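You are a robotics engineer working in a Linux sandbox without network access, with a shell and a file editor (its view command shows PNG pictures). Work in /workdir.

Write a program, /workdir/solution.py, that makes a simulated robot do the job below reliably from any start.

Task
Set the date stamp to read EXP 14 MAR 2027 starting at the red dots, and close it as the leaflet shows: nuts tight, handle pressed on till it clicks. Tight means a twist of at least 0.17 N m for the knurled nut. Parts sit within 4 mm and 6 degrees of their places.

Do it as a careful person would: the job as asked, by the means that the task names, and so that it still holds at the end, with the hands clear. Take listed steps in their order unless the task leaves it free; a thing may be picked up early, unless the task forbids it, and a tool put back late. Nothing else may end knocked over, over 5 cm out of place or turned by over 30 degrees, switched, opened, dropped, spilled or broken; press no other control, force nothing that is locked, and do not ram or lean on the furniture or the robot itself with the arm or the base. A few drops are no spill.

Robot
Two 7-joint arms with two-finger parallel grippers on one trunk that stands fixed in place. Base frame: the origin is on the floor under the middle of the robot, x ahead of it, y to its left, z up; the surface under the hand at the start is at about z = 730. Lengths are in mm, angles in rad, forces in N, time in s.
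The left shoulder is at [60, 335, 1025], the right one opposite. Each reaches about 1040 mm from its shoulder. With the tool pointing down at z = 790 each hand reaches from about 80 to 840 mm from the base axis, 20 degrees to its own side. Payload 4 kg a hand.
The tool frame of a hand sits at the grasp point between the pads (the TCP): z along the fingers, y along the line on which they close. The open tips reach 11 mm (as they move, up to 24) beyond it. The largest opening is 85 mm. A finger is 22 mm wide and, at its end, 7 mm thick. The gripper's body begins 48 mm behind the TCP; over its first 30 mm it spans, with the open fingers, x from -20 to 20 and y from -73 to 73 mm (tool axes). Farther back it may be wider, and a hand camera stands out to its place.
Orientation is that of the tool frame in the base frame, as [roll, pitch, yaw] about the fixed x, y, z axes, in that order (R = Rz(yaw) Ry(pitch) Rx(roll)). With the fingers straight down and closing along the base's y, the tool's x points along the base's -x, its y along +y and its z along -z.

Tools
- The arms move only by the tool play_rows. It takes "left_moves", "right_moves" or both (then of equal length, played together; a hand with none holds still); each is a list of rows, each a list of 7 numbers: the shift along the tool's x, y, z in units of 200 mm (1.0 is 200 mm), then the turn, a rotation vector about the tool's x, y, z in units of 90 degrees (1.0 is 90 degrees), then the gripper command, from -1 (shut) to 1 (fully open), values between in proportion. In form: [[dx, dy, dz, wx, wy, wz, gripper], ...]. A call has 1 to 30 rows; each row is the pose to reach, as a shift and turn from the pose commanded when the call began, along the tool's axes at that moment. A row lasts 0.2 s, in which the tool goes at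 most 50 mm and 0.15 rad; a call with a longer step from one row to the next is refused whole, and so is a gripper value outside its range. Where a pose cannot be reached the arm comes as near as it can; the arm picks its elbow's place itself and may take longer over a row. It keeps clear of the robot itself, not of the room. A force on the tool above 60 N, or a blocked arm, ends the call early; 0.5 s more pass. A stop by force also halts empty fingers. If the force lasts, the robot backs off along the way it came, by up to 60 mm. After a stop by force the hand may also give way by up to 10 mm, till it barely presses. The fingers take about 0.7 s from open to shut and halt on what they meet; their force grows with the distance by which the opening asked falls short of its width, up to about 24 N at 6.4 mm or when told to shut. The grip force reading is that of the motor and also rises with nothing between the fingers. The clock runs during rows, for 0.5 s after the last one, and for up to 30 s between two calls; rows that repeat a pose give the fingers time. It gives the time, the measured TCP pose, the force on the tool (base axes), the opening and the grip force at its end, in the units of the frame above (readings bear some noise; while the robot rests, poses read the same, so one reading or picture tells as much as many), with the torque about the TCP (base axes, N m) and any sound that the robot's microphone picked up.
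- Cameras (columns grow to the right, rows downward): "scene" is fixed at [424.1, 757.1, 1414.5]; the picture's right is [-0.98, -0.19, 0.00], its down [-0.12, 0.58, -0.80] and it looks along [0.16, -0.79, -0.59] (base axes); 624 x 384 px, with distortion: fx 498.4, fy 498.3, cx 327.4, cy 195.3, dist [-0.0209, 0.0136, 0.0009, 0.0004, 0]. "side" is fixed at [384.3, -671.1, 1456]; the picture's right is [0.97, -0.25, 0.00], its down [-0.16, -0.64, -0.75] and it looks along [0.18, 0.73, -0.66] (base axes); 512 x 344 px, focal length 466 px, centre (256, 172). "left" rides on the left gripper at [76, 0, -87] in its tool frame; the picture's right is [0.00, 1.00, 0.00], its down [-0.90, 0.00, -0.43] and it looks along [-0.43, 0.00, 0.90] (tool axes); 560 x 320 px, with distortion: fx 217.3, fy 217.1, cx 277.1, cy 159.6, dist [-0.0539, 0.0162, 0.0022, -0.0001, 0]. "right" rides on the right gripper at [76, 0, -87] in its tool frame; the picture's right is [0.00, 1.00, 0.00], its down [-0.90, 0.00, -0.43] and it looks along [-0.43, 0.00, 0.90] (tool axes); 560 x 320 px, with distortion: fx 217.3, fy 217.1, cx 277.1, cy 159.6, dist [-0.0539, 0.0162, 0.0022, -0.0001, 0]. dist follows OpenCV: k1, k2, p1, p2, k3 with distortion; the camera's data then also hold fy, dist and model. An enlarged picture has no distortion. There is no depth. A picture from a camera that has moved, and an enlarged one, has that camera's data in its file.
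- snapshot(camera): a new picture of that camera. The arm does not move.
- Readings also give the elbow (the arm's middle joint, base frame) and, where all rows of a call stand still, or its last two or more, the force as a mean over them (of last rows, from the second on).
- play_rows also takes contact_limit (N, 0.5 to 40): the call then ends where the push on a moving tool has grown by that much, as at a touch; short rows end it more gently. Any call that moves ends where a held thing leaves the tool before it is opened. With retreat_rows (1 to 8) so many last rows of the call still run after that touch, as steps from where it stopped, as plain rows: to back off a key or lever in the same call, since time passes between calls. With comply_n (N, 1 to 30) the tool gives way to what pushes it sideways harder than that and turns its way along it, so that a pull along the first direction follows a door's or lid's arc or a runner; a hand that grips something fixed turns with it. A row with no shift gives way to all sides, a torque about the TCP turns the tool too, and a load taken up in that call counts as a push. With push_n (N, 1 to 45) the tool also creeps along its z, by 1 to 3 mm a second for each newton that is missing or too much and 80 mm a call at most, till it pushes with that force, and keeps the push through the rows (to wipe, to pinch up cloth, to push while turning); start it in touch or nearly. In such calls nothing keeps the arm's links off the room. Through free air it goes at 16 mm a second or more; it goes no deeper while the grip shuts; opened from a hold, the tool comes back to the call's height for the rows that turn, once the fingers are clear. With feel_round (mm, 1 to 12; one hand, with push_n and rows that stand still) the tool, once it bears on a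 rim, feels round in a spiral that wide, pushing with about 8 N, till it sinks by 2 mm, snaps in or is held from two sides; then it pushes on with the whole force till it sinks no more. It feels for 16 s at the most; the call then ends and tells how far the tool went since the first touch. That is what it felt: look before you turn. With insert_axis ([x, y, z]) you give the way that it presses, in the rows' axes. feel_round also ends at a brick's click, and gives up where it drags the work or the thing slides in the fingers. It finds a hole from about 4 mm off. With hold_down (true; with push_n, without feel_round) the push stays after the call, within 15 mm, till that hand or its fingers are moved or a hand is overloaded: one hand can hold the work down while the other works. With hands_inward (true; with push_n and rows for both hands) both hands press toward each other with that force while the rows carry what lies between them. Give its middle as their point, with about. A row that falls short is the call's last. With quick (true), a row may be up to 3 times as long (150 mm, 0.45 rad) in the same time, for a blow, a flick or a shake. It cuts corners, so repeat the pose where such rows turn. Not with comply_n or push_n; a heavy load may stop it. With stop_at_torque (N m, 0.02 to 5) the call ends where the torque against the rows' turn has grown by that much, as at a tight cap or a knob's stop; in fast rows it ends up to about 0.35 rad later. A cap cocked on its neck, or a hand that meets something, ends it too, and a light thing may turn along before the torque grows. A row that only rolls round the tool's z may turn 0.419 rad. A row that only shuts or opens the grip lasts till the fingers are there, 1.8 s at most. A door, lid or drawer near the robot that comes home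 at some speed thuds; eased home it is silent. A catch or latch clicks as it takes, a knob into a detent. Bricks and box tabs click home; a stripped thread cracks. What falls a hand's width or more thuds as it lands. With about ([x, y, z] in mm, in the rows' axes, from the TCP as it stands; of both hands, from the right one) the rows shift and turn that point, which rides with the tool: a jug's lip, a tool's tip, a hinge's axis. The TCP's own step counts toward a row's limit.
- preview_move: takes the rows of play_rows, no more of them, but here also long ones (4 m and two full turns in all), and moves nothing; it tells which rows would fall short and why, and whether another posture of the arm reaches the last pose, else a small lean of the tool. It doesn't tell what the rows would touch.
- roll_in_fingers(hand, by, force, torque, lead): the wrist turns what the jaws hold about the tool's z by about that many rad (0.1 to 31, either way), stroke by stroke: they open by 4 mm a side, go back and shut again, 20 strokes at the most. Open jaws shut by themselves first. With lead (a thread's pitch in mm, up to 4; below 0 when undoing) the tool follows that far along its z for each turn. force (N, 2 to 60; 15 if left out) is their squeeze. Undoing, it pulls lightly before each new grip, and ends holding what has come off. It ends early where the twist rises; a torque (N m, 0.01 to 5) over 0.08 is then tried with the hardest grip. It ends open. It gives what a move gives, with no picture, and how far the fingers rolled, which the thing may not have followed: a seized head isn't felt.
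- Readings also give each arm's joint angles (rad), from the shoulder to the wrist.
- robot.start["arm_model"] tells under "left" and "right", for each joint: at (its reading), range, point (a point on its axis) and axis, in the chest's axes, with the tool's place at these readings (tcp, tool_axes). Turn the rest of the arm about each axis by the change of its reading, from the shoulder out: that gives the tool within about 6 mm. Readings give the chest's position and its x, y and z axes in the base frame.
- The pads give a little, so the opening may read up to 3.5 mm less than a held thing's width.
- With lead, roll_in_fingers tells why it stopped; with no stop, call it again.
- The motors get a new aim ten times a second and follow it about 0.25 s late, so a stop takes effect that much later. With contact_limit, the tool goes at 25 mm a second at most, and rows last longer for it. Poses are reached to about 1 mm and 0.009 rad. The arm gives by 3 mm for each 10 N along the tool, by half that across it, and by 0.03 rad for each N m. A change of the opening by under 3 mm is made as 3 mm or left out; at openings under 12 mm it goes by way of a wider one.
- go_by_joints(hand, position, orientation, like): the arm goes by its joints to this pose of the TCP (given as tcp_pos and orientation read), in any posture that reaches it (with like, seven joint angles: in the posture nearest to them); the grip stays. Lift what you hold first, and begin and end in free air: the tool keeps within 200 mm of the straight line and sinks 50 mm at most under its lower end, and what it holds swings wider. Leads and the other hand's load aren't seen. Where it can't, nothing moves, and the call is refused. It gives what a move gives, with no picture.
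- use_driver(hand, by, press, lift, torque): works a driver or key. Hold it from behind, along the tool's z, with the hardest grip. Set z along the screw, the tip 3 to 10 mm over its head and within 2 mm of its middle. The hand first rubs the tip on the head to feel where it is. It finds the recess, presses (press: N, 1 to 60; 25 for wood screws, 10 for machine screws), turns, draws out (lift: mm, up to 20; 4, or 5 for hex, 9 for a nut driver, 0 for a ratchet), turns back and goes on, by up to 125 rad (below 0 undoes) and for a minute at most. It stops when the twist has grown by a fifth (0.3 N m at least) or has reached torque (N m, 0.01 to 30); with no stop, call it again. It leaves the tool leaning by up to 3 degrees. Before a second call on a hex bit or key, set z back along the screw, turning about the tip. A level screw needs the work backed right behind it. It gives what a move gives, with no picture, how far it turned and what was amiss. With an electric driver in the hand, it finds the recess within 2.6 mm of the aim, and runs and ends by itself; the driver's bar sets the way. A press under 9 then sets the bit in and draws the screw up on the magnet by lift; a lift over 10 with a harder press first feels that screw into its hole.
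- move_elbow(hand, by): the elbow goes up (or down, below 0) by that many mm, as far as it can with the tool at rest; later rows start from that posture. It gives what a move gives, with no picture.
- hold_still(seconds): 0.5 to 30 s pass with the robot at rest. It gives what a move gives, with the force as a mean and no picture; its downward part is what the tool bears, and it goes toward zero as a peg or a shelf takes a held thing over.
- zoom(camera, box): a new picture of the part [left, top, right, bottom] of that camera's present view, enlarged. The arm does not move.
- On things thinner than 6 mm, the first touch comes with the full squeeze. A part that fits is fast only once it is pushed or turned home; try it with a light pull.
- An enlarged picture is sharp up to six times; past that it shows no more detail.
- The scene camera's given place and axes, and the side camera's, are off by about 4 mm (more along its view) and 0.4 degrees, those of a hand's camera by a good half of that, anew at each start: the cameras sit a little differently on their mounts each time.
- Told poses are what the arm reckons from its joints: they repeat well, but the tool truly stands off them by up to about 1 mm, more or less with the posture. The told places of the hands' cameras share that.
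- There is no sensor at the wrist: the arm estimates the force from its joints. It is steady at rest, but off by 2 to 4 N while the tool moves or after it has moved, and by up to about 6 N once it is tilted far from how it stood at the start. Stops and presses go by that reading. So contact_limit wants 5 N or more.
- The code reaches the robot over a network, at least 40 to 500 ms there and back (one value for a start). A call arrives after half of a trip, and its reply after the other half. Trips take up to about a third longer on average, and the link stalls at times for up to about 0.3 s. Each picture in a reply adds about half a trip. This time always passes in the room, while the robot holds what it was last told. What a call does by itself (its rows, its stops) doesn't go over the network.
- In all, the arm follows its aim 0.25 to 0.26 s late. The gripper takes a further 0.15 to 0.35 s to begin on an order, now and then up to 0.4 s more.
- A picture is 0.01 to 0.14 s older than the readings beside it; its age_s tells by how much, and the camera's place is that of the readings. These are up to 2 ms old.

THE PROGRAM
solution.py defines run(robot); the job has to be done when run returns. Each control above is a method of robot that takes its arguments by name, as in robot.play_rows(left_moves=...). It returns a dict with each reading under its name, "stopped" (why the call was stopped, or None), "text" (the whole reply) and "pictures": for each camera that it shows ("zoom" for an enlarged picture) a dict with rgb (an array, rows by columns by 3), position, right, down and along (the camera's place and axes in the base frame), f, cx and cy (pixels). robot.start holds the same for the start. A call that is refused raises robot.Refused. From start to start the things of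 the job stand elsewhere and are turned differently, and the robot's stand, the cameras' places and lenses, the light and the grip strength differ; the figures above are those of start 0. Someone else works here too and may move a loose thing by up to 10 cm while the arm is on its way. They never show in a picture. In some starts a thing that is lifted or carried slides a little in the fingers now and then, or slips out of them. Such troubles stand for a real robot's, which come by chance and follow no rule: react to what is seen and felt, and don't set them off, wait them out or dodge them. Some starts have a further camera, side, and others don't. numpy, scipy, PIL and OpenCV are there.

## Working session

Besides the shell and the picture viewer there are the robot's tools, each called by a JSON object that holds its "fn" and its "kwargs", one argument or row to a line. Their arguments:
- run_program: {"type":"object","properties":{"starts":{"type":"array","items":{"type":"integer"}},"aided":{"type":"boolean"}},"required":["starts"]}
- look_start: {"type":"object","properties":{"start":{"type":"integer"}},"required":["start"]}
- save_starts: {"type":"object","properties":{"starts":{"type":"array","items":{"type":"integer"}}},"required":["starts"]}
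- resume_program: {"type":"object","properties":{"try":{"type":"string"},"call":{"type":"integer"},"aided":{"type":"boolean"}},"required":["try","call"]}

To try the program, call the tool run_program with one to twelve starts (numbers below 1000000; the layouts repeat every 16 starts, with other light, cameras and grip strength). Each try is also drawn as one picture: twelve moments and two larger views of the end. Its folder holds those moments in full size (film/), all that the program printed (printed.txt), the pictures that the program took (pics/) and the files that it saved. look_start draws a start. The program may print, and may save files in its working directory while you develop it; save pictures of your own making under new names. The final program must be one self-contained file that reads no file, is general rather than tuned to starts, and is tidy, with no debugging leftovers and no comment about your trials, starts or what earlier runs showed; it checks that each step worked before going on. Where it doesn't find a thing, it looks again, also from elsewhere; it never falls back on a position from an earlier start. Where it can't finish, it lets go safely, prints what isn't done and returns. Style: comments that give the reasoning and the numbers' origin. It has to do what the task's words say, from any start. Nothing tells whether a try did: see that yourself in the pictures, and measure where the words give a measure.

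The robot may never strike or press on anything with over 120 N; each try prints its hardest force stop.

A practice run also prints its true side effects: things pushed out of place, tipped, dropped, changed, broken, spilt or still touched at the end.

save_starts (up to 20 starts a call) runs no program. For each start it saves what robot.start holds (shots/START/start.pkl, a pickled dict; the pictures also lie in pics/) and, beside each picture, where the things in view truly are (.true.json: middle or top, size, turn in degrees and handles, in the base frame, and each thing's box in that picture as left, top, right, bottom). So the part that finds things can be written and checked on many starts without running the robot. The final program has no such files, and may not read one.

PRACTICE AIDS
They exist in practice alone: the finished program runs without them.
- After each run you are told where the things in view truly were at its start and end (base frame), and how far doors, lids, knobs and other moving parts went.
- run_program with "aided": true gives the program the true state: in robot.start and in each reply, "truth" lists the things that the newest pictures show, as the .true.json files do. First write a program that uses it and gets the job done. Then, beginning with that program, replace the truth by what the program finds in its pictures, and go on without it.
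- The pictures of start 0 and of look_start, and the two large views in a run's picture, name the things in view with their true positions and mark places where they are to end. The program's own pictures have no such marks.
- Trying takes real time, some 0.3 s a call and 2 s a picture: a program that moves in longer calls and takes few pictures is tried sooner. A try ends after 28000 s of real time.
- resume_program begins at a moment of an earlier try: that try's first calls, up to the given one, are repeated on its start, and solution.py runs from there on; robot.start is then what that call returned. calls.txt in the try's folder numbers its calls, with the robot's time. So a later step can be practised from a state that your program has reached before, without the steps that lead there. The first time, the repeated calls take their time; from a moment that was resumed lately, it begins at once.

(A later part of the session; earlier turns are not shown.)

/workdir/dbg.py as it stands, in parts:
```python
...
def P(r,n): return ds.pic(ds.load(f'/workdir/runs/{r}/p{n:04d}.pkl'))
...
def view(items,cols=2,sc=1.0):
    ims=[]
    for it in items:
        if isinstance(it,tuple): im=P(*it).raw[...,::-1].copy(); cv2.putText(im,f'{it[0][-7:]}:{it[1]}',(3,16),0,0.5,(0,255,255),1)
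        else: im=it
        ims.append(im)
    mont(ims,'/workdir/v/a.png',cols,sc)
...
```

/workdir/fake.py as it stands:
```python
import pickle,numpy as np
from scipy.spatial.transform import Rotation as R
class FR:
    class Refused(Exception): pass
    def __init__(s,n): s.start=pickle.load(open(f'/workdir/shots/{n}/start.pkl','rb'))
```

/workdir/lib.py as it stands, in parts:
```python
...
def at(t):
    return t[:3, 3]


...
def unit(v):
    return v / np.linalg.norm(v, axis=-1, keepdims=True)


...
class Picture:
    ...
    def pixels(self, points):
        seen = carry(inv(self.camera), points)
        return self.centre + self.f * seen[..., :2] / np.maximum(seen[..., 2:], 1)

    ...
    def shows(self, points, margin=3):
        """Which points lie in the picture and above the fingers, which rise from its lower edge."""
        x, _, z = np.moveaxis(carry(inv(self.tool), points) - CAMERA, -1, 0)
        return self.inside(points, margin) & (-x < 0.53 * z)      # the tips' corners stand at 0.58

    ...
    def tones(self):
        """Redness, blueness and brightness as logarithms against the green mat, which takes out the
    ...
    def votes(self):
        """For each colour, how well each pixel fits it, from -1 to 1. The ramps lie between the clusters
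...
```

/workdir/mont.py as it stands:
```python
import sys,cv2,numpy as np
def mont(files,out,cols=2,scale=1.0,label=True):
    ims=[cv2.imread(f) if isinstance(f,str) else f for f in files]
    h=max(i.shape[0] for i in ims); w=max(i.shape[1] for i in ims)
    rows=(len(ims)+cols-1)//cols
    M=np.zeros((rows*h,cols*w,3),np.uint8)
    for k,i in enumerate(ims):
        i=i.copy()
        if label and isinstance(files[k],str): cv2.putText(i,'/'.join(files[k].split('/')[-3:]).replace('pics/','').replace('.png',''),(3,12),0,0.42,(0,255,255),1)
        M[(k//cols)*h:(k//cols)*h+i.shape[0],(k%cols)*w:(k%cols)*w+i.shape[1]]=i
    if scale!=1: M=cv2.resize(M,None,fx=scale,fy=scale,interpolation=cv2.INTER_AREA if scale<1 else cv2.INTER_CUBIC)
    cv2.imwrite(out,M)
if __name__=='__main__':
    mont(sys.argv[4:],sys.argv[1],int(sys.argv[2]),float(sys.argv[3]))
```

{"fn": "run_program", "kwargs": {
  "starts": [92,93,94,95,96,97,98,99,100,101,102,103]
}}

```text
start 92: the program ran to its end; ended at 1576 s after 563 calls; force stops 0; side effects: none; picture: runs/035_start92/film.png
truly, at the start (base frame, mm): expiry type block middle [669.0, -75.0, 758.0], turned -38.0 degrees; figure one type block middle [347.0, -9.0, 758.0], turned 160.0 degrees; figure four type block middle [465.0, 12.0, 758.0], turned -79.0 degrees; march type block middle [651.0, -124.0, 758.0], turned -137.0 degrees; figure two type block middle [884.0, 68.0, 758.0], turned -46.0 degrees; figure zero type block middle [512.0, -175.0, 758.0], turned -35.0 degrees; figure two type block middle [445.0, 88.0, 758.0], turned -31.0 degrees; figure seven type block middle [373.0, -118.0, 758.0], turned 34.0 degrees; brass wedge middle [834.0, -100.0, 756.0], turned 155.0 degrees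; clear back plate middle [625.0, 90.0, 755.0], turned 0.0 degrees; knurled nut middle [367.0, 120.0, 748.0], turned -59.0 degrees; knurled nut middle [394.0, 47.0, 748.0], turned -175.0 degrees; stamp handle middle [853.0, 24.0, 757.0], turned 159.0 degrees; leaflet middle [625.0, 234.0, 875.0], turned 0.0 degrees; green work board middle [625.0, 70.0, 740.0], turned 0.0 degrees; stamp frame middle [625.0, -5.0, 772.0], turned 0.0 degrees
truly, at the end (base frame, mm): expiry type block middle [561.0, -5.0, 760.0], turned 0.0 degrees; figure one type block middle [582.0, -5.0, 760.0], turned 0.0 degrees; figure four type block middle [596.0, -5.0, 760.0], turned 0.0 degrees; march type block middle [617.0, -6.0, 760.0], turned 0.0 degrees; figure two type block middle [666.0, -5.0, 760.0], turned 0.0 degrees; figure zero type block middle [652.0, -6.0, 760.0], turned 0.0 degrees; figure two type block middle [638.0, -6.0, 760.0], turned 0.0 degrees; figure seven type block middle [680.0, -6.0, 760.0], turned 0.0 degrees; brass wedge middle [695.0, -6.0, 763.0], turned 180.0 degrees; clear back plate middle [624.0, -5.0, 790.0], turned 0.0 degrees; knurled nut middle [718.0, -5.0, 793.0], turned -80.0 degrees; knurled nut middle [530.0, -5.0, 794.0], turned -148.0 degrees; stamp handle middle [624.0, -5.0, 822.0], turned -112.0 degrees; door lever middle [38.0, 522.0, 1021.0], turned to -0.0 degrees (shut 0.0, open 40.0)
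truly, parts that move: door lever turns from 0 (shut) to 40 (open) degrees: -0 at the start, -0 to -0 on the way, -0 at the end
Setback: the handle left the fingers.
The stamp is set to EXP 14 MAR 2027 and closed.

start 93: the program ran to its end; ended at 1342 s after 537 calls; force stops 0; side effects: none; picture: runs/035_start93/film.png
truly, at the start (base frame, mm): expiry type block middle [597.0, 27.0, 758.0], turned 9.0 degrees; figure one type block middle [724.0, 136.0, 758.0], turned -80.0 degrees; figure four type block middle [542.0, -133.0, 758.0], turned 76.0 degrees; march type block middle [707.0, 175.0, 758.0], turned 100.0 degrees; figure two type block middle [692.0, -259.0, 758.0], turned -99.0 degrees; figure zero type block middle [511.0, -222.0, 758.0], turned 174.0 degrees; figure two type block middle [567.0, -53.0, 758.0], turned 37.0 degrees; figure seven type block middle [632.0, -180.0, 758.0], turned -110.0 degrees; brass wedge middle [569.0, 119.0, 756.0], turned 168.0 degrees; clear back plate middle [799.0, -266.0, 755.0], turned -89.0 degrees; knurled nut middle [761.0, 177.0, 748.0], turned 133.0 degrees; knurled nut middle [788.0, 96.0, 748.0], turned 110.0 degrees; stamp handle middle [738.0, -299.0, 757.0], turned 156.0 degrees; may type block middle [555.0, -290.0, 758.0], turned -95.0 degrees; figure three type block middle [645.0, -365.0, 758.0], turned -90.0 degrees; figure five type block middle [565.0, -90.0, 758.0], turned -87.0 degrees
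truly, at the end (base frame, mm): expiry type block middle [694.0, -61.0, 760.0], turned -90.0 degrees; figure one type block middle [694.0, -82.0, 760.0], turned -90.0 degrees; figure four type block middle [694.0, -96.0, 760.0], turned -90.0 degrees; march type block middle [694.0, -117.0, 760.0], turned -90.0 degrees; figure two type block middle [694.0, -138.0, 760.0], turned -90.0 degrees; figure zero type block middle [694.0, -152.0, 760.0], turned -91.0 degrees; figure two type block middle [694.0, -166.0, 760.0], turned -91.0 degrees; figure seven type block middle [694.0, -180.0, 760.0], turned -91.0 degrees; brass wedge middle [694.0, -195.0, 763.0], turned -90.0 degrees; clear back plate middle [695.0, -125.0, 790.0], turned -90.0 degrees; knurled nut middle [694.0, -218.0, 793.0], turned 90.0 degrees; knurled nut middle [695.0, -30.0, 794.0], turned 137.0 degrees; stamp handle middle [695.0, -125.0, 822.0], turned 95.0 degrees
The stamp is set to EXP 14 MAR 2027 and closed.

start 94: the program ran to its end; ended at 1399 s after 844 calls; force stops 0; side effects: none; picture: runs/035_start94/film.png
truly, at the start (base frame, mm): expiry type block middle [787.0, -149.0, 758.0], turned -12.0 degrees; figure one type block middle [682.0, 273.0, 758.0], turned -5.0 degrees; figure four type block middle [499.0, 10.0, 758.0], turned 113.0 degrees; march type block middle [637.0, 39.0, 758.0], turned -27.0 degrees; figure two type block middle [562.0, 77.0, 758.0], turned -21.0 degrees; figure zero type block middle [504.0, 223.0, 758.0], turned -23.0 degrees; figure two type block middle [741.0, 158.0, 758.0], turned -122.0 degrees; figure seven type block middle [711.0, 354.0, 758.0], turned 29.0 degrees; brass wedge middle [712.0, -206.0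, 756.0], turned -129.0 degrees; clear back plate middle [790.0, 75.0, 755.0], turned -90.0 degrees; knurled nut middle [727.0, 261.0, 748.0], turned -20.0 degrees; knurled nut middle [743.0, 212.0, 748.0], turned -155.0 degrees; stamp handle middle [724.0, -161.0, 757.0], turned -53.0 degrees; figure five type block middle [565.0, 110.0, 758.0], turned -87.0 degrees; may type block middle [555.0, -90.0, 758.0], turned -95.0 degrees; figure three type block middle [645.0, -165.0, 758.0], turned -90.0 degrees
truly, at the end (base frame, mm): expiry type block middle [695.0, 139.0, 760.0], turned -90.0 degrees; figure one type block middle [695.0, 118.0, 760.0], turned -90.0 degrees; figure four type block middle [694.0, 104.0, 760.0], turned -90.0 degrees; march type block middle [695.0, 83.0, 760.0], turned -90.0 degrees; figure two type block middle [695.0, 34.0, 760.0], turned -90.0 degrees; figure zero type block middle [695.0, 48.0, 760.0], turned -90.0 degrees; figure two type block middle [695.0, 62.0, 760.0], turned -90.0 degrees; figure seven type block middle [694.0, 20.0, 760.0], turned -90.0 degrees; brass wedge middle [712.0, -206.0, 756.0], turned -129.0 degrees; clear back plate middle [790.0, 75.0, 755.0], turned -90.0 degrees; knurled nut middle [727.0, 261.0, 748.0], turned -20.0 degrees; knurled nut middle [743.0, 212.0, 748.0], turned -155.0 degrees; stamp handle middle [724.0, -161.0, 757.0], turned -53.0 degrees
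Setback: the wedge is not where it was.
Setback: the wedge is not where it was.
Setback: the wedge is not where it was.
Setback: the wedge is not where it was.
Setback: the wedge is not where it was.
Setback: the wedge is not where it was.
Stopped: no wedge was found. Not done: the wedge, the plate, the first nut, the second nut, tightening the nuts, the handle.

start 95: the program ran to its end; ended at 1476 s after 578 calls; force stops 0; side effects: none; picture: runs/035_start95/film.png
truly, at the start (base frame, mm): expiry type block middle [637.0, -37.0, 758.0], turned 102.0 degrees; figure one type block middle [753.0, 320.0, 758.0], turned 128.0 degrees; figure four type block middle [534.0, 194.0, 758.0], turned 54.0 degrees; march type block middle [803.0, 168.0, 758.0], turned 56.0 degrees; figure two type block middle [610.0, -179.0, 758.0], turned -6.0 degrees; figure zero type block middle [511.0, -49.0, 758.0], turned -46.0 degrees; figure two type block middle [603.0, 134.0, 758.0], turned 172.0 degrees; figure seven type block middle [589.0, 253.0, 758.0], turned -57.0 degrees; brass wedge middle [650.0, 27.0, 756.0], turned -133.0 degrees; clear back plate middle [790.0, 25.0, 755.0], turned -90.0 degrees; knurled nut middle [717.0, 176.0, 748.0], turned 86.0 degrees; knurled nut middle [745.0, 88.0, 748.0], turned -165.0 degrees; stamp handle middle [739.0, -115.0, 757.0], turned 135.0 degrees; may type block middle [555.0, -140.0, 758.0], turned -95.0 degrees; figure three type block middle [645.0, -215.0, 758.0], turned -90.0 degrees; figure five type block middle [565.0, 60.0, 758.0], turned -87.0 degrees
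truly, at the end (base frame, mm): expiry type block middle [695.0, 88.0, 760.0], turned -90.0 degrees; figure one type block middle [695.0, 67.0, 760.0], turned -90.0 degrees; figure four type block middle [694.0, 53.0, 760.0], turned -90.0 degrees; march type block middle [694.0, 32.0, 760.0], turned -90.0 degrees; figure two type block middle [695.0, -17.0, 760.0], turned -90.0 degrees; figure zero type block middle [695.0, -3.0, 760.0], turned -90.0 degrees; figure two type block middle [694.0, 11.0, 760.0], turned -90.0 degrees; figure seven type block middle [695.0, -31.0, 760.0], turned -90.0 degrees; brass wedge middle [694.0, -46.0, 763.0], turned -90.0 degrees; clear back plate middle [695.0, 25.0, 790.0], turned -90.0 degrees; knurled nut middle [695.0, -69.0, 793.0], turned 14.0 degrees; knurled nut middle [694.0, 119.0, 794.0], turned -147.0 degrees; stamp handle middle [695.0, 25.0, 822.0], turned 142.0 degrees
Setback: the 0 does not go into its place.
The stamp is set to EXP 14 MAR 2027 and closed.

start 96: the program ran to its end; ended at 2004 s after 819 calls; force stops 0; side effects: none; picture: runs/035_start96/film.png
truly, at the start (base frame, mm): expiry type block middle [659.0, -268.0, 758.0], turned -38.0 degrees; figure one type block middle [650.0, -100.0, 758.0], turned -10.0 degrees; figure four type block middle [553.0, -260.0, 758.0], turned 112.0 degrees; march type block middle [508.0, -7.0, 758.0], turned -164.0 degrees; figure two type block middle [707.0, -149.0, 758.0], turned -24.0 degrees; figure zero type block middle [497.0, 248.0, 758.0], turned 35.0 degrees; figure two type block middle [631.0, 81.0, 758.0], turned 61.0 degrees; figure seven type block middle [750.0, 313.0, 758.0], turned -7.0 degrees; brass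 wedge middle [665.0, 285.0, 756.0], turned 176.0 degrees; clear back plate middle [772.0, 55.0, 755.0], turned 102.0 degrees; knurled nut middle [794.0, 320.0, 748.0], turned 83.0 degrees; knurled nut middle [797.0, 214.0, 748.0], turned -61.0 degrees; stamp handle middle [757.0, -116.0, 757.0], turned 86.0 degrees; figure five type block middle [565.0, 60.0, 758.0], turned -87.0 degrees; may type block middle [555.0, -140.0, 758.0], turned -95.0 degrees; figure three type block middle [645.0, -215.0, 758.0], turned -90.0 degrees
truly, at the end (base frame, mm): expiry type block middle [694.0, 88.0, 760.0], turned -90.0 degrees; figure one type block middle [695.0, 67.0, 760.0], turned -90.0 degrees; figure four type block middle [694.0, 53.0, 760.0], turned -90.0 degrees; march type block middle [694.0, 32.0, 760.0], turned -90.0 degrees; figure two type block middle [695.0, -17.0, 760.0], turned -90.0 degrees; figure zero type block middle [694.0, -3.0, 760.0], turned -90.0 degrees; figure two type block middle [694.0, 11.0, 760.0], turned -90.0 degrees; figure seven type block middle [695.0, -31.0, 760.0], turned -90.0 degrees; brass wedge middle [694.0, -47.0, 763.0], turned 90.0 degrees; clear back plate middle [695.0, 24.0, 790.0], turned 90.0 degrees; knurled nut middle [694.0, -70.0, 793.0], turned 28.0 degrees; knurled nut middle [694.0, 118.0, 794.0], turned -58.0 degrees; stamp handle middle [695.0, 24.0, 822.0], turned -127.0 degrees
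Setback: the 4 left the fingers.
Setback: the wedge left the fingers.
Setback: the wedge has moved.
Setback: the left arm found no clear way.
The stamp is set to EXP 14 MAR 2027 and closed.

start 97: the program ran to its end; ended at 1414 s after 529 calls; force stops 0; side effects: none; picture: runs/035_start97/film.png
truly, at the start (base frame, mm): expiry type block middle [622.0, -56.0, 758.0], turned -158.0 degrees; figure one type block middle [623.0, 222.0, 758.0], turned 58.0 degrees; figure four type block middle [782.0, 224.0, 758.0], turned -84.0 degrees; march type block middle [571.0, 200.0, 758.0], turned -47.0 degrees; figure two type block middle [742.0, -30.0, 758.0], turned -9.0 degrees; figure zero type block middle [607.0, 23.0, 758.0], turned -148.0 degrees; figure two type block middle [613.0, 74.0, 758.0], turned 50.0 degrees; figure seven type block middle [559.0, 280.0, 758.0], turned 32.0 degrees; brass wedge middle [511.0, 125.0, 756.0], turned 118.0 degrees; clear back plate middle [790.0, 75.0, 755.0], turned -90.0 degrees; knurled nut middle [709.0, 316.0, 748.0], turned -179.0 degrees; knurled nut middle [745.0, 245.0, 748.0], turned -90.0 degrees; stamp handle middle [703.0, -163.0, 757.0], turned -149.0 degrees; may type block middle [555.0, -90.0, 758.0], turned -95.0 degrees; figure three type block middle [645.0, -165.0, 758.0], turned -90.0 degrees; figure five type block middle [565.0, 110.0, 758.0], turned -87.0 degrees
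truly, at the end (base frame, mm): expiry type block middle [694.0, 139.0, 760.0], turned -90.0 degrees; figure one type block middle [694.0, 118.0, 760.0], turned -90.0 degrees; figure four type block middle [695.0, 104.0, 760.0], turned -90.0 degrees; march type block middle [694.0, 83.0, 760.0], turned -90.0 degrees; figure two type block middle [694.0, 33.0, 760.0], turned -90.0 degrees; figure zero type block middle [694.0, 48.0, 760.0], turned -90.0 degrees; figure two type block middle [694.0, 62.0, 760.0], turned -90.0 degrees; figure seven type block middle [694.0, 19.0, 760.0], turned -90.0 degrees; brass wedge middle [694.0, 4.0, 763.0], turned -90.0 degrees; clear back plate middle [695.0, 74.0, 790.0], turned -90.0 degrees; knurled nut middle [694.0, -19.0, 793.0], turned 130.0 degrees; knurled nut middle [694.0, 169.0, 794.0], turned -73.0 degrees; stamp handle middle [695.0, 74.0, 822.0], turned -126.0 degrees
The stamp is set to EXP 14 MAR 2027 and closed.

start 98: the program ran to its end; ended at 1289 s after 636 calls; force stops 0; side effects: stamp wedge on the floor; picture: runs/035_start98/film.png
truly, at the start (base frame, mm): expiry type block middle [513.0, -263.0, 758.0], turned -21.0 degrees; figure one type block middle [625.0, 120.0, 758.0], turned -44.0 degrees; figure four type block middle [607.0, -106.0, 758.0], turned 66.0 degrees; march type block middle [507.0, 66.0, 758.0], turned 164.0 degrees; figure two type block middle [629.0, 78.0, 758.0], turned -68.0 degrees; figure zero type block middle [508.0, -100.0, 758.0], turned -172.0 degrees; figure two type block middle [720.0, 337.0, 745.0], turned -90.0 degrees; figure seven type block middle [794.0, 208.0, 758.0], turned 53.0 degrees; brass wedge middle [496.0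, -219.0, 756.0], turned -155.0 degrees; clear back plate middle [749.0, 11.0, 755.0], turned -86.0 degrees; knurled nut middle [807.0, 272.0, 748.0], turned 15.0 degrees; knurled nut middle [716.0, 197.0, 748.0], turned -115.0 degrees; stamp handle middle [714.0, -143.0, 757.0], turned 77.0 degrees; figure five type block middle [565.0, 60.0, 758.0], turned -87.0 degrees; may type block middle [555.0, -140.0, 758.0], turned -95.0 degrees; stamp frame middle [695.0, 25.0, 772.0], turned -90.0 degrees
truly, at the end (base frame, mm): expiry type block middle [694.0, 89.0, 760.0], turned -90.0 degrees; figure one type block middle [694.0, 68.0, 760.0], turned -90.0 degrees; figure four type block middle [694.0, 54.0, 760.0], turned -90.0 degrees; march type block middle [694.0, 33.0, 760.0], turned -90.0 degrees; figure two type block middle [694.0, 12.0, 760.0], turned -90.0 degrees; figure zero type block middle [694.0, -2.0, 760.0], turned -90.0 degrees; figure two type block middle [694.0, -16.0, 760.0], turned -90.0 degrees; figure seven type block middle [694.0, -30.0, 760.0], turned -90.0 degrees; brass wedge middle [399.0, -136.0, 7.0], turned 148.0 degrees; clear back plate middle [749.0, 11.0, 755.0], turned -86.0 degrees; knurled nut middle [807.0, 272.0, 748.0], turned 15.0 degrees; knurled nut middle [716.0, 197.0, 748.0], turned -115.0 degrees; stamp handle middle [714.0, -143.0, 757.0], turned 77.0 degrees
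Setback: the 0 left the fingers.
Setback: the 0 left the fingers.
Setback: the 2 is not where it was.
Setback: the tipped block cannot be taken where it is.
Setback: the tipped block cannot be taken where it is.
Setback: the wedge left the fingers.
Stopped: no wedge was found. Not done: the wedge, the plate, the first nut, the second nut, tightening the nuts, the handle.

start 99: the program ran to its end; ended at 1326 s after 485 calls; force stops 0; side effects: none; picture: runs/035_start99/film.png
truly, at the start (base frame, mm): expiry type block middle [729.0, 51.0, 758.0], turned 104.0 degrees; figure one type block middle [282.0, -59.0, 758.0], turned 49.0 degrees; figure four type block middle [437.0, -98.0, 758.0], turned -46.0 degrees; march type block middle [327.0, -146.0, 758.0], turned -154.0 degrees; figure two type block middle [696.0, -10.0, 758.0], turned -46.0 degrees; figure zero type block middle [633.0, -17.0, 758.0], turned 145.0 degrees; figure two type block middle [437.0, 32.0, 758.0], turned 137.0 degrees; figure seven type block middle [608.0, -140.0, 758.0], turned -121.0 degrees; brass wedge middle [640.0, -82.0, 756.0], turned -54.0 degrees; clear back plate middle [598.0, 123.0, 755.0], turned 171.0 degrees; knurled nut middle [327.0, 168.0, 748.0], turned 86.0 degrees; knurled nut middle [397.0, 56.0, 748.0], turned 75.0 degrees; stamp handle middle [755.0, 144.0, 757.0], turned 87.0 degrees; leaflet middle [575.0, 284.0, 875.0], turned 0.0 degrees; figure five type block middle [540.0, -85.0, 758.0], turned 3.0 degrees; stamp frame middle [575.0, 45.0, 772.0], turned 0.0 degrees
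truly, at the end (base frame, mm): expiry type block middle [512.0, 45.0, 760.0], turned 0.0 degrees; figure one type block middle [533.0, 45.0, 760.0], turned 0.0 degrees; figure four type block middle [547.0, 45.0, 760.0], turned 0.0 degrees; march type block middle [568.0, 44.0, 760.0], turned 0.0 degrees; figure two type block middle [589.0, 44.0, 760.0], turned 0.0 degrees; figure zero type block middle [603.0, 45.0, 760.0], turned 0.0 degrees; figure two type block middle [618.0, 45.0, 760.0], turned 0.0 degrees; figure seven type block middle [632.0, 45.0, 760.0], turned 0.0 degrees; brass wedge middle [646.0, 44.0, 763.0], turned 180.0 degrees; clear back plate middle [576.0, 45.0, 790.0], turned 180.0 degrees; knurled nut middle [670.0, 44.0, 793.0], turned 40.0 degrees; knurled nut middle [482.0, 45.0, 794.0], turned 65.0 degrees; stamp handle middle [576.0, 45.0, 822.0], turned -156.0 degrees; leaflet middle [575.0, 284.0, 875.0], turned 0.0 degrees
The stamp is set to EXP 14 MAR 2027 and closed.

start 100: the program ran to its end; ended at 1536 s after 573 calls; force stops 0; side effects: none; picture: runs/035_start100/film.png
truly, at the start (base frame, mm): expiry type block middle [793.0, -115.0, 758.0], turned -163.0 degrees; figure one type block middle [298.0, -142.0, 758.0], turned -145.0 degrees; figure four type block middle [505.0, -85.0, 758.0], turned 70.0 degrees; march type block middle [449.0, -126.0, 758.0], turned 177.0 degrees; figure two type block middle [763.0, 48.0, 758.0], turned -112.0 degrees; figure zero type block middle [668.0, 90.0, 758.0], turned 123.0 degrees; figure two type block middle [632.0, -46.0, 758.0], turned 81.0 degrees; figure seven type block middle [333.0, 48.0, 758.0], turned -88.0 degrees; brass wedge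 middle [739.0, -137.0, 756.0], turned -171.0 degrees; clear back plate middle [575.0, 140.0, 755.0], turned 0.0 degrees; knurled nut middle [314.0, 191.0, 748.0], turned 148.0 degrees; knurled nut middle [411.0, 60.0, 748.0], turned 68.0 degrees; stamp handle middle [738.0, 100.0, 757.0], turned -151.0 degrees; leaflet middle [575.0, 284.0, 875.0], turned 0.0 degrees; green work board middle [575.0, 120.0, 740.0], turned 0.0 degrees; figure five type block middle [540.0, -85.0, 758.0], turned 3.0 degrees
truly, at the end (base frame, mm): expiry type block middle [511.0, 45.0, 760.0], turned 0.0 degrees; figure one type block middle [532.0, 46.0, 760.0], turned 0.0 degrees; figure four type block middle [546.0, 46.0, 760.0], turned 0.0 degrees; march type block middle [567.0, 46.0, 760.0], turned 0.0 degrees; figure two type block middle [617.0, 46.0, 760.0], turned 0.0 degrees; figure zero type block middle [603.0, 46.0, 760.0], turned 0.0 degrees; figure two type block middle [588.0, 46.0, 760.0], turned 0.0 degrees; figure seven type block middle [631.0, 45.0, 760.0], turned 0.0 degrees; brass wedge middle [645.0, 46.0, 763.0], turned 0.0 degrees; clear back plate middle [575.0, 46.0, 790.0], turned 0.0 degrees; knurled nut middle [669.0, 46.0, 793.0], turned 30.0 degrees; knurled nut middle [481.0, 45.0, 794.0], turned 78.0 degrees; stamp handle middle [575.0, 46.0, 822.0], turned -71.0 degrees; leaflet middle [575.0, 284.0, 875.0], turned 0.0 degrees; door lever middle [-12.0, 572.0, 1021.0], turned to -0.0 degrees (shut 0.0, open 40.0)
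truly, parts that move: door lever turns from 0 (shut) to 40 (open) degrees: -0 at the start, -0 to -0 on the way, -0 at the end
Setback: the nut has moved.
The stamp is set to EXP 14 MAR 2027 and closed.

start 101: the program ran to its end; ended at 1565 s after 542 calls; force stops 0; side effects: none; picture: runs/035_start101/film.png
truly, at the start (base frame, mm): expiry type block middle [605.0, 16.0, 758.0], turned -95.0 degrees; figure one type block middle [717.0, 120.0, 758.0], turned 144.0 degrees; figure four type block middle [651.0, -42.0, 758.0], turned -161.0 degrees; march type block middle [608.0, 208.0, 758.0], turned 74.0 degrees; figure two type block middle [498.0, -310.0, 758.0], turned -131.0 degrees; figure zero type block middle [715.0, -179.0, 758.0], turned -107.0 degrees; figure two type block middle [628.0, 67.0, 758.0], turned 89.0 degrees; figure seven type block middle [512.0, -15.0, 758.0], turned 167.0 degrees; brass wedge middle [497.0, -266.0, 756.0], turned 54.0 degrees; clear back plate middle [790.0, -25.0, 755.0], turned -90.0 degrees; knurled nut middle [725.0, 274.0, 748.0], turned 64.0 degrees; knurled nut middle [736.0, 173.0, 748.0], turned 25.0 degrees; stamp handle middle [711.0, -234.0, 757.0], turned 71.0 degrees; may type block middle [555.0, -190.0, 758.0], turned -95.0 degrees; figure three type block middle [645.0, -265.0, 758.0], turned -90.0 degrees; figure five type block middle [565.0, 10.0, 758.0], turned -87.0 degrees
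truly, at the end (base frame, mm): expiry type block middle [694.0, 39.0, 760.0], turned -90.0 degrees; figure one type block middle [694.0, 18.0, 760.0], turned -90.0 degrees; figure four type block middle [694.0, 4.0, 760.0], turned -90.0 degrees; march type block middle [694.0, -17.0, 760.0], turned -90.0 degrees; figure two type block middle [694.0, -66.0, 760.0], turned -90.0 degrees; figure zero type block middle [694.0, -52.0, 760.0], turned -90.0 degrees; figure two type block middle [694.0, -38.0, 760.0], turned -90.0 degrees; figure seven type block middle [694.0, -81.0, 760.0], turned -90.0 degrees; brass wedge middle [694.0, -96.0, 763.0], turned 90.0 degrees; clear back plate middle [694.0, -26.0, 790.0], turned -90.0 degrees; knurled nut middle [694.0, -119.0, 793.0], turned 7.0 degrees; knurled nut middle [694.0, 69.0, 794.0], turned 52.0 degrees; stamp handle middle [694.0, -26.0, 822.0], turned -39.0 degrees
Setback: the MAR has moved.
The stamp is set to EXP 14 MAR 2027 and closed.

start 102: the program ran to its end; ended at 1275 s after 488 calls; force stops 0; side effects: none; picture: runs/035_start102/film.png
truly, at the start (base frame, mm): expiry type block middle [641.0, -48.0, 758.0], turned -38.0 degrees; figure one type block middle [640.0, 173.0, 758.0], turned -131.0 degrees; figure four type block middle [650.0, 77.0, 758.0], turned -167.0 degrees; march type block middle [581.0, 46.0, 758.0], turned 112.0 degrees; figure two type block middle [654.0, -118.0, 758.0], turned -148.0 degrees; figure zero type block middle [628.0, 38.0, 758.0], turned 9.0 degrees; figure two type block middle [743.0, 205.0, 758.0], turned -81.0 degrees; figure seven type block middle [523.0, 255.0, 758.0], turned -156.0 degrees; brass wedge middle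 [640.0, -204.0, 756.0], turned -40.0 degrees; clear back plate middle [790.0, 75.0, 755.0], turned -90.0 degrees; knurled nut middle [754.0, 354.0, 748.0], turned -104.0 degrees; knurled nut middle [790.0, 306.0, 748.0], turned 74.0 degrees; stamp handle middle [706.0, -172.0, 757.0], turned -99.0 degrees; may type block middle [555.0, -90.0, 758.0], turned -95.0 degrees; figure three type block middle [645.0, -165.0, 758.0], turned -90.0 degrees; figure five type block middle [565.0, 110.0, 758.0], turned -87.0 degrees
truly, at the end (base frame, mm): expiry type block middle [694.0, 139.0, 760.0], turned -90.0 degrees; figure one type block middle [694.0, 118.0, 760.0], turned -90.0 degrees; figure four type block middle [694.0, 104.0, 760.0], turned -90.0 degrees; march type block middle [694.0, 83.0, 760.0], turned -90.0 degrees; figure two type block middle [694.0, 33.0, 760.0], turned -90.0 degrees; figure zero type block middle [694.0, 48.0, 760.0], turned -90.0 degrees; figure two type block middle [695.0, 62.0, 760.0], turned -90.0 degrees; figure seven type block middle [694.0, 19.0, 760.0], turned -90.0 degrees; brass wedge middle [694.0, 5.0, 763.0], turned -90.0 degrees; clear back plate middle [695.0, 75.0, 790.0], turned -90.0 degrees; knurled nut middle [694.0, -18.0, 793.0], turned -143.0 degrees; knurled nut middle [694.0, 170.0, 794.0], turned 105.0 degrees; stamp handle middle [695.0, 75.0, 822.0], turned -17.0 degrees
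The stamp is set to EXP 14 MAR 2027 and closed.

start 103: the program ran to its end; ended at 1594 s after 563 calls; force stops 0; side effects: none; picture: runs/035_start103/film.png
truly, at the start (base frame, mm): expiry type block middle [500.0, -111.0, 758.0], turned -58.0 degrees; figure one type block middle [614.0, 44.0, 758.0], turned -41.0 degrees; figure four type block middle [798.0, 136.0, 758.0], turned -38.0 degrees; march type block middle [595.0, 133.0, 758.0], turned -9.0 degrees; figure two type block middle [743.0, -169.0, 758.0], turned -2.0 degrees; figure zero type block middle [704.0, -157.0, 758.0], turned -179.0 degrees; figure two type block middle [499.0, 33.0, 758.0], turned 38.0 degrees; figure seven type block middle [639.0, 141.0, 758.0], turned -20.0 degrees; brass wedge middle [654.0, 214.0, 756.0], turned 50.0 degrees; clear back plate middle [790.0, -25.0, 755.0], turned -90.0 degrees; knurled nut middle [724.0, 222.0, 748.0], turned 75.0 degrees; knurled nut middle [748.0, 71.0, 748.0], turned -7.0 degrees; stamp handle middle [751.0, -260.0, 757.0], turned 124.0 degrees; figure three type block middle [645.0, -265.0, 758.0], turned -90.0 degrees; may type block middle [555.0, -190.0, 758.0], turned -95.0 degrees; figure five type block middle [565.0, 10.0, 758.0], turned -87.0 degrees
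truly, at the end (base frame, mm): expiry type block middle [695.0, 38.0, 760.0], turned -90.0 degrees; figure one type block middle [695.0, 17.0, 760.0], turned -90.0 degrees; figure four type block middle [695.0, 3.0, 760.0], turned -90.0 degrees; march type block middle [695.0, -18.0, 760.0], turned -90.0 degrees; figure two type block middle [695.0, -39.0, 760.0], turned -90.0 degrees; figure zero type block middle [694.0, -53.0, 760.0], turned -89.0 degrees; figure two type block middle [694.0, -67.0, 760.0], turned -89.0 degrees; figure seven type block middle [694.0, -81.0, 760.0], turned -89.0 degrees; brass wedge middle [694.0, -96.0, 763.0], turned -90.0 degrees; clear back plate middle [695.0, -26.0, 790.0], turned -90.0 degrees; knurled nut middle [694.0, -120.0, 793.0], turned -33.0 degrees; knurled nut middle [695.0, 68.0, 794.0], turned 163.0 degrees; stamp handle middle [695.0, -26.0, 822.0], turned 152.0 degrees
The stamp is set to EXP 14 MAR 2027 and closed.
```

```bash
cd /workdir && cat lg.py dbg.py && grep -n "== done\|MISSED" runs/035_start94/log.txt | head -30
```

```text
import sys,re
# lg.py RUN [from [to]] [-v]: the log, without call lines unless -v
a=[x for x in sys.argv[1:] if x!='-v']; v='-v' in sys.argv
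lo=int(a[1]) if len(a)>1 else 0; hi=int(a[2]) if len(a)>2 else 10**9; n=0
for l in open(f'/workdir/runs/{a[0]}/log.txt'):
    m=re.match(r'  \[(\d+)\]',l)
    if m: n=int(m[1])
    if lo<=n<=hi and (v or not m) and not l.startswith('cal '):
        l=re.sub(r'np\.float\d+\(([^)]*)\)|array\((\[[^]]*\])\)',lambda k:k[1] or k[2],l.strip()); l=re.sub(r' +',' ',l).replace(', ',',').replace('[ ','[').replace(' ]',']').replace(' ,',',')
        print((l if m else f'{n}: {l}')[:420])
import ds,lib,cv2,numpy as np
from lib import *
from mont import mont
np.set_printoptions(suppress=True,precision=2,linewidth=170)
def P(r,n): return ds.pic(ds.load(f'/workdir/runs/{r}/p{n:04d}.pkl'))
def show(p,edges,t,reach=1.5,hiders=(),crop=None,up=3):
    pts,found,across=p.match(edges,t,reach,hiders); im=cv2.resize(p.raw[...,::-1],None,fx=up,fy=up,interpolation=cv2.INTER_CUBIC)
    px=p.pixels(carry(t,pts))
    for a,b in zip(px,found):
        cv2.circle(im,tuple(np.rint((a+.5)*up-.5).astype(int).tolist()),1,(255,255,0),-1); cv2.circle(im,tuple(np.rint((b+.5)*up-.5).astype(int).tolist()),1,(0,0,255),-1)
    if crop:
        c=(p.pixels(at(t))*up).astype(int); h=int(crop*p.scale(at(t))*up); im=cv2.copyMakeBorder(im,h,h,h,h,0)[c[1]:c[1]+2*h,c[0]:c[0]+2*h]; im=cv2.resize(im,(400,400),interpolation=cv2.INTER_AREA)
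    return im
def resid(p,edges,t,reach=1.5,hiders=()):
    """mean offset, in mm in the part's own axes, of found edge per straight edge"""
    pts,found,across=p.match(edges,t,reach,hiders); m=((p.pixels(carry(t,pts))-found)*across).sum(1)
    return pts,m
import fake,glob
def job(run,k=None):
    n=int(run.split('start')[1])%16
    f=sorted(glob.glob(f'/workdir/runs/{run}/ck*.pkl'))[-1] if k is None else f'/workdir/runs/{run}/ck{k:02d}.pkl'
    j,done=restore(fake.FR(n),f); return j,done
def view(items,cols=2,sc=1.0):
    ims=[]
    for it in items:
        if isinstance(it,tuple): im=P(*it).raw[...,::-1].copy(); cv2.putText(im,f'{it[0][-7:]}:{it[1]}',(3,16),0,0.5,(0,255,255),1)
        else: im=it
        ims.append(im)
    mont(ims,'/workdir/v/a.png',cols,sc)
def crop(p,point,mm=45,px=200,im=None):
    im=p.raw[...,::-1] if im is None else im
    c=p.pixels(np.array(point,float)).astype(int); h=int(mm*p.scale(np.array(point,float)))
    return cv2.resize(cv2.copyMakeBorder(np.ascontiguousarray(im),h,h,h,h,0)[c[1]:c[1]+2*h,c[0]:c[0]+2*h],(px,px),interpolation=cv2.INTER_CUBIC)
76:== done 0 at call 72
135:== done 1 at call 115
170:== done 2 at call 140
212:== done 3 at call 170
246:== done 4 at call 194
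303:== done 5 at call 235
344:== done 6 at call 264
398:== done 7 at call 302
431:== done 8 at call 325
435:MISSED the wedge is not where it was
449:MISSED the wedge is not where it was
494:MISSED the wedge is not where it was
570:MISSED the wedge is not where it was
677:MISSED the wedge is not where it was
817:MISSED the wedge is not where it was
```

```bash
cd /workdir && grep -n "== done\|MISSED" runs/035_start98/log.txt | head -30
```

```text
74:== done 0 at call 70
117:== done 1 at call 101
151:== done 2 at call 125
185:== done 3 at call 149
228:== done 4 at call 180
262:== done 5 at call 204
288:MISSED the 0 left the fingers
349:MISSED the 0 left the fingers
392:== done 6 at call 302
397:MISSED the 2 is not where it was
415:MISSED the tipped block cannot be taken where it is
435:MISSED the tipped block cannot be taken where it is
542:== done 7 at call 423
600:== done 8 at call 465
626:MISSED the wedge left the fingers
```

```bash
cd /workdir && python3 lg.py 035_start94 60 75 | cut -c1-700; python3 lg.py 035_start94 320 420 -v | grep -v "go_by\|play_rows" | cut -c1-330 | head -50
```

```text
72: stock EXP[787,-151,759]/0:0.98 3[645,-166,759]/0:0.97 MAY[555,-92,759]/0:0.98 4[500,8,759]/0:0.97 2[562,75,759]/0:0.99 MAR[638,37,759]/0:0.98 2[741,156,759]/0:0.97 0[505,221,759]/0:0.99 5[566,109,759]/0:0.98 1[682,272,759]/0:0.97 7[711,354,759]/0:0.98 handle[724,-162,759]/84:0.79 wedge[713,-206,757]/0:0.50 nut[727,261,749]/0:0.80 nut[743,212,749]/0:0.83 plate[791,74,748]/0:0.85
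72: == done 0 at call 72
74: stock EXP[786,-149,759]/0:0.99
74: pick EXP right [786.4 -149.1 759.5] [781.9 -148.1 788.1] [168. 10.] 38.0 [-4.6 0. 28.6] 0.99
321: seat [0.82 0.37 0.5] [3.5 0. 0.]
322: slid [-0.88 0.58 0.6]
[325] picture left f796.0
325: check ([-1.41,-0.36,0.],0.99)
325: == done 8 at call 325
[327] picture left f459.5
327: stock handle[723,-161,759]/84:0.81
327: MISSED the wedge is not where it was
[329] picture left f443.5
[331] picture left f443.5
[333] picture left f446.2
[336] picture right f447.0
336: stock 3[645,-165,759]/0:0.97 handle[723,-161,759]/84:0.79 wedge[711,-205,757]/0:0.25
[338] picture right f459.3
338: stock 3[646,-167,759]/0:0.99
338: MISSED the wedge is not where it was
[340] picture right f446.7
[342] picture right f443.5
[344] picture right f446.7
[346] picture right f443.5
346: stock 3[646,-166,759]/0:0.97 handle[724,-162,759]/84:0.80
[348] picture right f446.2
[350] picture right f446.7
[352] picture right f446.7
[354] picture right f446.7
[356] picture right f443.5
[358] picture right f443.5
[360] picture right f446.7
[362] picture right f443.5
[364] picture right f447.0
[366] picture right f443.5
[368] picture right f446.7
[371] picture left f443.5
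[373] picture left f443.5
[375] picture left f446.7
[377] picture left f443.5
377: stock 3[646,-166,759]/0:0.97 MAY[555,-92,759]/0:0.98 5[566,108,759]/0:0.97 handle[724,-162,759]/84:0.80 wedge[713,-206,757]/0:0.49 nut[727,261,749]/0:0.80 nut[743,212,749]/0:0.83 plate[791,73,748]/0:0.83
[379] picture left f456.2
379: stock
379: MISSED the wedge is not where it was
[381] picture left f443.5
[383] picture left f443.5
[385] picture left f446.7
[388] picture right f443.5
388: stock 3[644,-164,759]/0:0.97 handle[723,-161,759]/84:0.77 wedge[712,-205,757]/0:0.27
[390] picture right f446.7
[392] picture right f446.7
[394] picture right f446.7
[396] picture right f446.7
[398] picture right f446.7
```

```bash
cd /workdir && python3 lg.py 035_start98 465 490 -v | cut -c1-330 | head -50
```

```text
[465] picture right f805.4
465: check ([-0.28,-0.11,0.],0.99)
465: == done 8 at call 465
[466] 991.4 go_by_joints right p[446.2,-220.3,857.5] F[1.7,1.4,0.4] T[-0.07,0.28,0.12] w29.9 g0.2
[467] picture right f462.4
467: stock wedge[495,-219,745]/0:1.00
467: faces [0.5,0.5,0.5,0.5,0.27,0.45,0.29,0.47,0.53,0.21,0.49,0.36,0.62,0.42,0.6,0.42]
[468] 998.5 go_by_joints right p[437.7,-124.4,834.3] F[1.8,1.8,0.6] T[-0.16,0.03,-0.31] w29.9 g0.2
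[469] picture right f713.4
[470] 1000.1 go_by_joints right p[437.9,-124.1,884.4] F[0.8,2.6,-0.1] T[-0.23,-0.05,-0.17] w29.9 g0.1
[471] 1015.1 go_by_joints right p[492.8,-329.1,884.1] F[0.7,-0.7,-0.4] T[0.11,0.16,0.2] w29.9 g0.1
[472] 1016.3 go_by_joints right p[493.0,-328.6,834.1] F[1.5,0.8,1.2] T[-0.24,0.27,0.35] w29.6 g0.0
[473] picture right f706.0
473: faces [0.41,0.32,0.41,0.33,0.24,0.3,0.28,0.35,0.4,0.28,0.34,0.27,0.22,0.33,0.22,0.33]
473: views ([495.2,-218.9,755.1],0,0.98) ([495.2,-218.9,755.1],0,0.98) ([495.2,-218.9,755.1],0,0.98)
473: pick wedge right [495.2 -218.9 755.1] [490.2 -221.2 781.6] [25. 0.] 38.0 [5.5 0. 26.5] 0.56
[474] 1019.2 play_rows right p[492.7,-329.9,834.4] F[1.9,0.5,0.2] T[-0.03,0.28,0.32] w38.1 g0.1
[475] 1020.4 go_by_joints right p[492.8,-330.1,884.7] F[0.4,1.5,-1.9] T[0.05,-0.04,-0.1] w38.1 g0.1
[476] 1028.1 go_by_joints right p[490.7,-221.2,831.1] F[0.7,0.4,-0.9] T[0.09,0.01,0.12] w38.1 g0.1
[477] picture right f786.9
477: seen ([0.08,-0.36,0.],0.1,0.75)
[478] 1029.6 play_rows right p[489.4,-221.9,801.8] F[1.0,0.3,-0.4] T[0.07,0.05,0.13] w37.7 g0.0
[479] 1031.3 play_rows right {'contact_limit': 8.0} p[490.9,-221.1,781.9] F[1.8,1.9,-0.4] T[-0.25,0.17,0.21] w37.7 g0.0
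[480] picture right f586.5
480: seen ([-0.06,0.02,0.],0.06,0.6)
[481] 1033.1 play_rows right p[490.9,-221.1,781.8] F[1.4,1.9,-1.2] T[-0.19,0.23,0.2] w22.1 g37.1
[482] picture right f586.5
[483] 1034.9 play_rows right p[490.4,-221.3,821.9] F[0.5,0.3,-1.4] T[0.07,0.02,0.08] w0.0 g29.9 stopped in row 5 (right hand): the held thing left the tool; the commanded pose is now the measured one heard: thud stopped in row 5 (right hand): the held thing left the tool; the commanded pose is now the measured one
483: MISSED the wedge left the fingers
[484] 1035.8 play_rows right p[490.8,-221.2,831.2] F[1.1,1.4,-2.2] T[-0.06,0.12,-0.06] w0.0 g29.7 heard: thud
[485] 1038.2 go_by_joints right p[444.7,-219.6,998.4] F[1.0,1.2,-0.9] T[0.0,0.0,0.05] w0.0 g29.9
[486] picture right f446.7
[487] 1041.4 go_by_joints right p[510.2,-174.6,998.7] F[0.2,0.7,-0.4] T[-0.06,0.06,0.05] w0.0 g29.5
[488] picture right f446.5
[489] 1043.7 go_by_joints right p[503.8,-289.3,998.0] F[-0.3,1.6,-0.5] T[-0.15,0.0,0.05] w0.0 g30.1
[490] picture right f446.5
490: stock MAY[554,-140,760]/0:0.97 3[644,-214,760]/0:0.98
```

```bash
cd /workdir && python3 -c "
from dbg import *
view([('035_start94',327),('035_start94',338),('035_start94',379),('035_start98',467),('035_start98',473),('035_start98',480)],2,0.9)
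"
```

```text
(no output)
```

View /workdir/v/a.png

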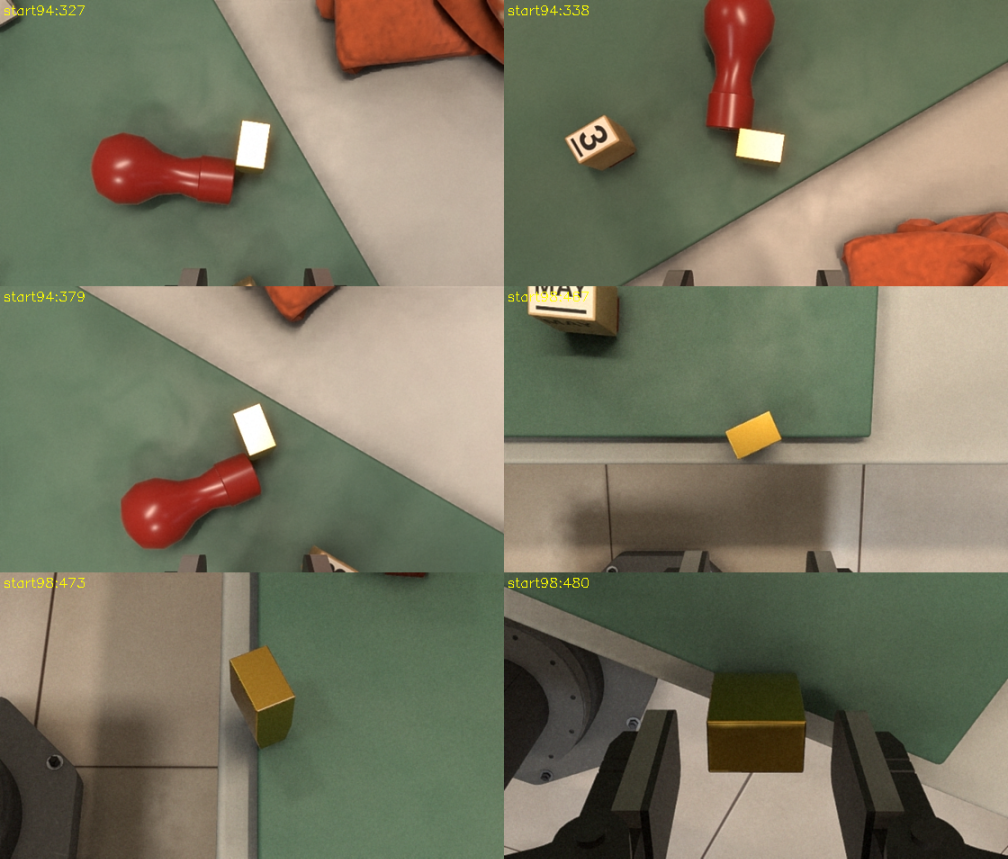

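```bash
cd /workdir && cat > t34.py <<'E'
from dbg import *
for n in (327,338,379,336,377):
    for m in ([n] if n in (327,338,379) else range(n-8,n+1)):
        try: p=P('035_start94',m)
        except Exception as e: continue
        pt=np.array([712,-206,770.])
        if not p.shows(pt[None]).all(): continue
        c=p.pixels(pt).astype(int); s=np.s_[c[1]-3:c[1]+4,c[0]-3:c[0]+4]
        print(m,p.rgb[s].mean((0,1)).round(),p.tones[s].mean((0,1)).round(2),p.votes[(slice(None),)+s].mean((1,2)).round(1), 'angle',np.degrees(np.arccos(unit(at(p.camera)-pt)[2])).round(), unit(at(p.camera)-pt).round(2))
E
python3 t34.py; python3 lg.py 035_start98 300 425 | cut -c1-260
```

```text
327 [254. 254. 254.] [0.15 0.21 0.74] [-1. -1.  0. -1. -1. -1.  1.  1.] angle 10.0 [-0.15  0.09  0.98]
338 [255. 255. 218.] [0.11 0.1  0.87] [-1. -1.  0. -1. -1. -1.  1.  1.] angle 10.0 [-0.09 -0.16  0.98]
379 [255. 255. 254.] [0.15 0.21 0.71] [-1. -1.  0. -1. -1. -1.  1.  1.] angle 10.0 [-0.08  0.16  0.98]
329 [254. 254. 254.] [0.15 0.21 0.74] [-1. -1.  0. -1. -1. -1.  1.  1.] angle 10.0 [-0.15  0.09  0.98]
331 [254. 209.  87.] [ 0.34 -0.64  0.58] [-1.  -0.4  1.  -1.  -1.  -1.  -1.  -1. ] angle 17.0 [0.03 0.3  0.95]
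333 [255. 255. 240.] [0.15 0.16 0.83] [-1. -1.  0. -1. -1. -1.  1.  1.] angle 16.0 [-0.17  0.21  0.96]
336 [213. 146.  46.] [ 0.47 -0.84  0.33] [-1. -1.  1. -1. -1. -1. -1. -1.] angle 14.0 [ 0.18 -0.15  0.97]
302: check ([-0.66,0.15,0.],0.99)
302: == done 6 at call 302
305: stock nut[716,198,750]/0:0.95 tipped block[720,340,738]/90:0.43
305: MISSED the 2 is not where it was
311: stock 7[793,210,760]/0:0.98 nut[807,273,750]/0:0.91 nut[716,199,750]/0:0.86 tipped block[720,341,738]/90:0.45
313: stock tipped block[721,340,738]/90:0.59
319: views ([720.,338.1,743.7],60,0.57) ([719.8,338.5,744.],60,0.57) ([720.7,339.1,745.4],60,0.62)
319: MISSED the tipped block cannot be taken where it is
325: stock 7[793,210,760]/0:0.98 nut[807,273,750]/0:0.91 nut[716,199,750]/0:0.86 tipped block[717,340,738]/90:0.44
327: stock tipped block[720,339,738]/90:0.38
335: views ([717.9,339.8,748.9],74,0.43) ([718.1,339.8,749.],74,0.44) ([716.2,340.8,751.7],66,0.43)
335: MISSED the tipped block cannot be taken where it is
341: stock 7[793,210,760]/0:0.98 nut[807,273,750]/0:0.91 nut[716,199,750]/0:0.87 tipped block[722,340,738]/90:0.44
372: stock 7[794,210,760]/0:0.97 5[565,61,760]/0:0.97 3[646,-214,760]/0:0.96 MAY[555,-139,760]/0:0.97 handle[717,-143,759]/84:0.54 wedge[497,-220,745]/0:0.86 nut[716,198,750]/0:0.85 nut[806,273,750]/0:0.86 nut[461,-84,738]/0:1.00 plate[749,12,748]/0:0.85
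375: stock tipped block[720,340,738]/90:0.72
381: views ([721.,339.5,746.2],58,0.67) ([720.5,338.,745.6],56,0.74) ([719.7,339.5,746.7],59,0.64)
381: pick tipped block left [720.5 338. 745.6] [721.1 335.6 773.5] [-91. 2.] 38.0 [-21.7 0. 17.7] 0.59
385: seen ([-1.06,0.39,0.],1.14,0.74)
388: seen ([-1.46,-0.37,0.],0.49,0.66)
392: put [595. -15. 759.9] [-90. 55.]
395: held ([1.27,1.36,-0.],[0.,0.,0.],0.63)
401: stock 2[596,-17,760]/0:0.99
401: pick 2 right [596.2 -17. 759.9] [596.4 -22.5 788.9] [92. 0.] 38.0 [5.5 0. 29.] 0.57
405: seen ([-0.97,0.21,0.],0.12,0.99)
408: seen ([0.57,0.3,0.],0.0,0.99)
413: held ([-0.23,-0.17,-0.],[0.,0.,0.],0.94)
414: local [-1.54 -0.09 0.] 0.63
419: seat [0.12 -0.05 0.6] [3.5 0. 0.]
420: slid [-0.48 -0.04 0.9]
423: check ([0.62,-0.46,0.],0.99)
423: == done 7 at call 423
```

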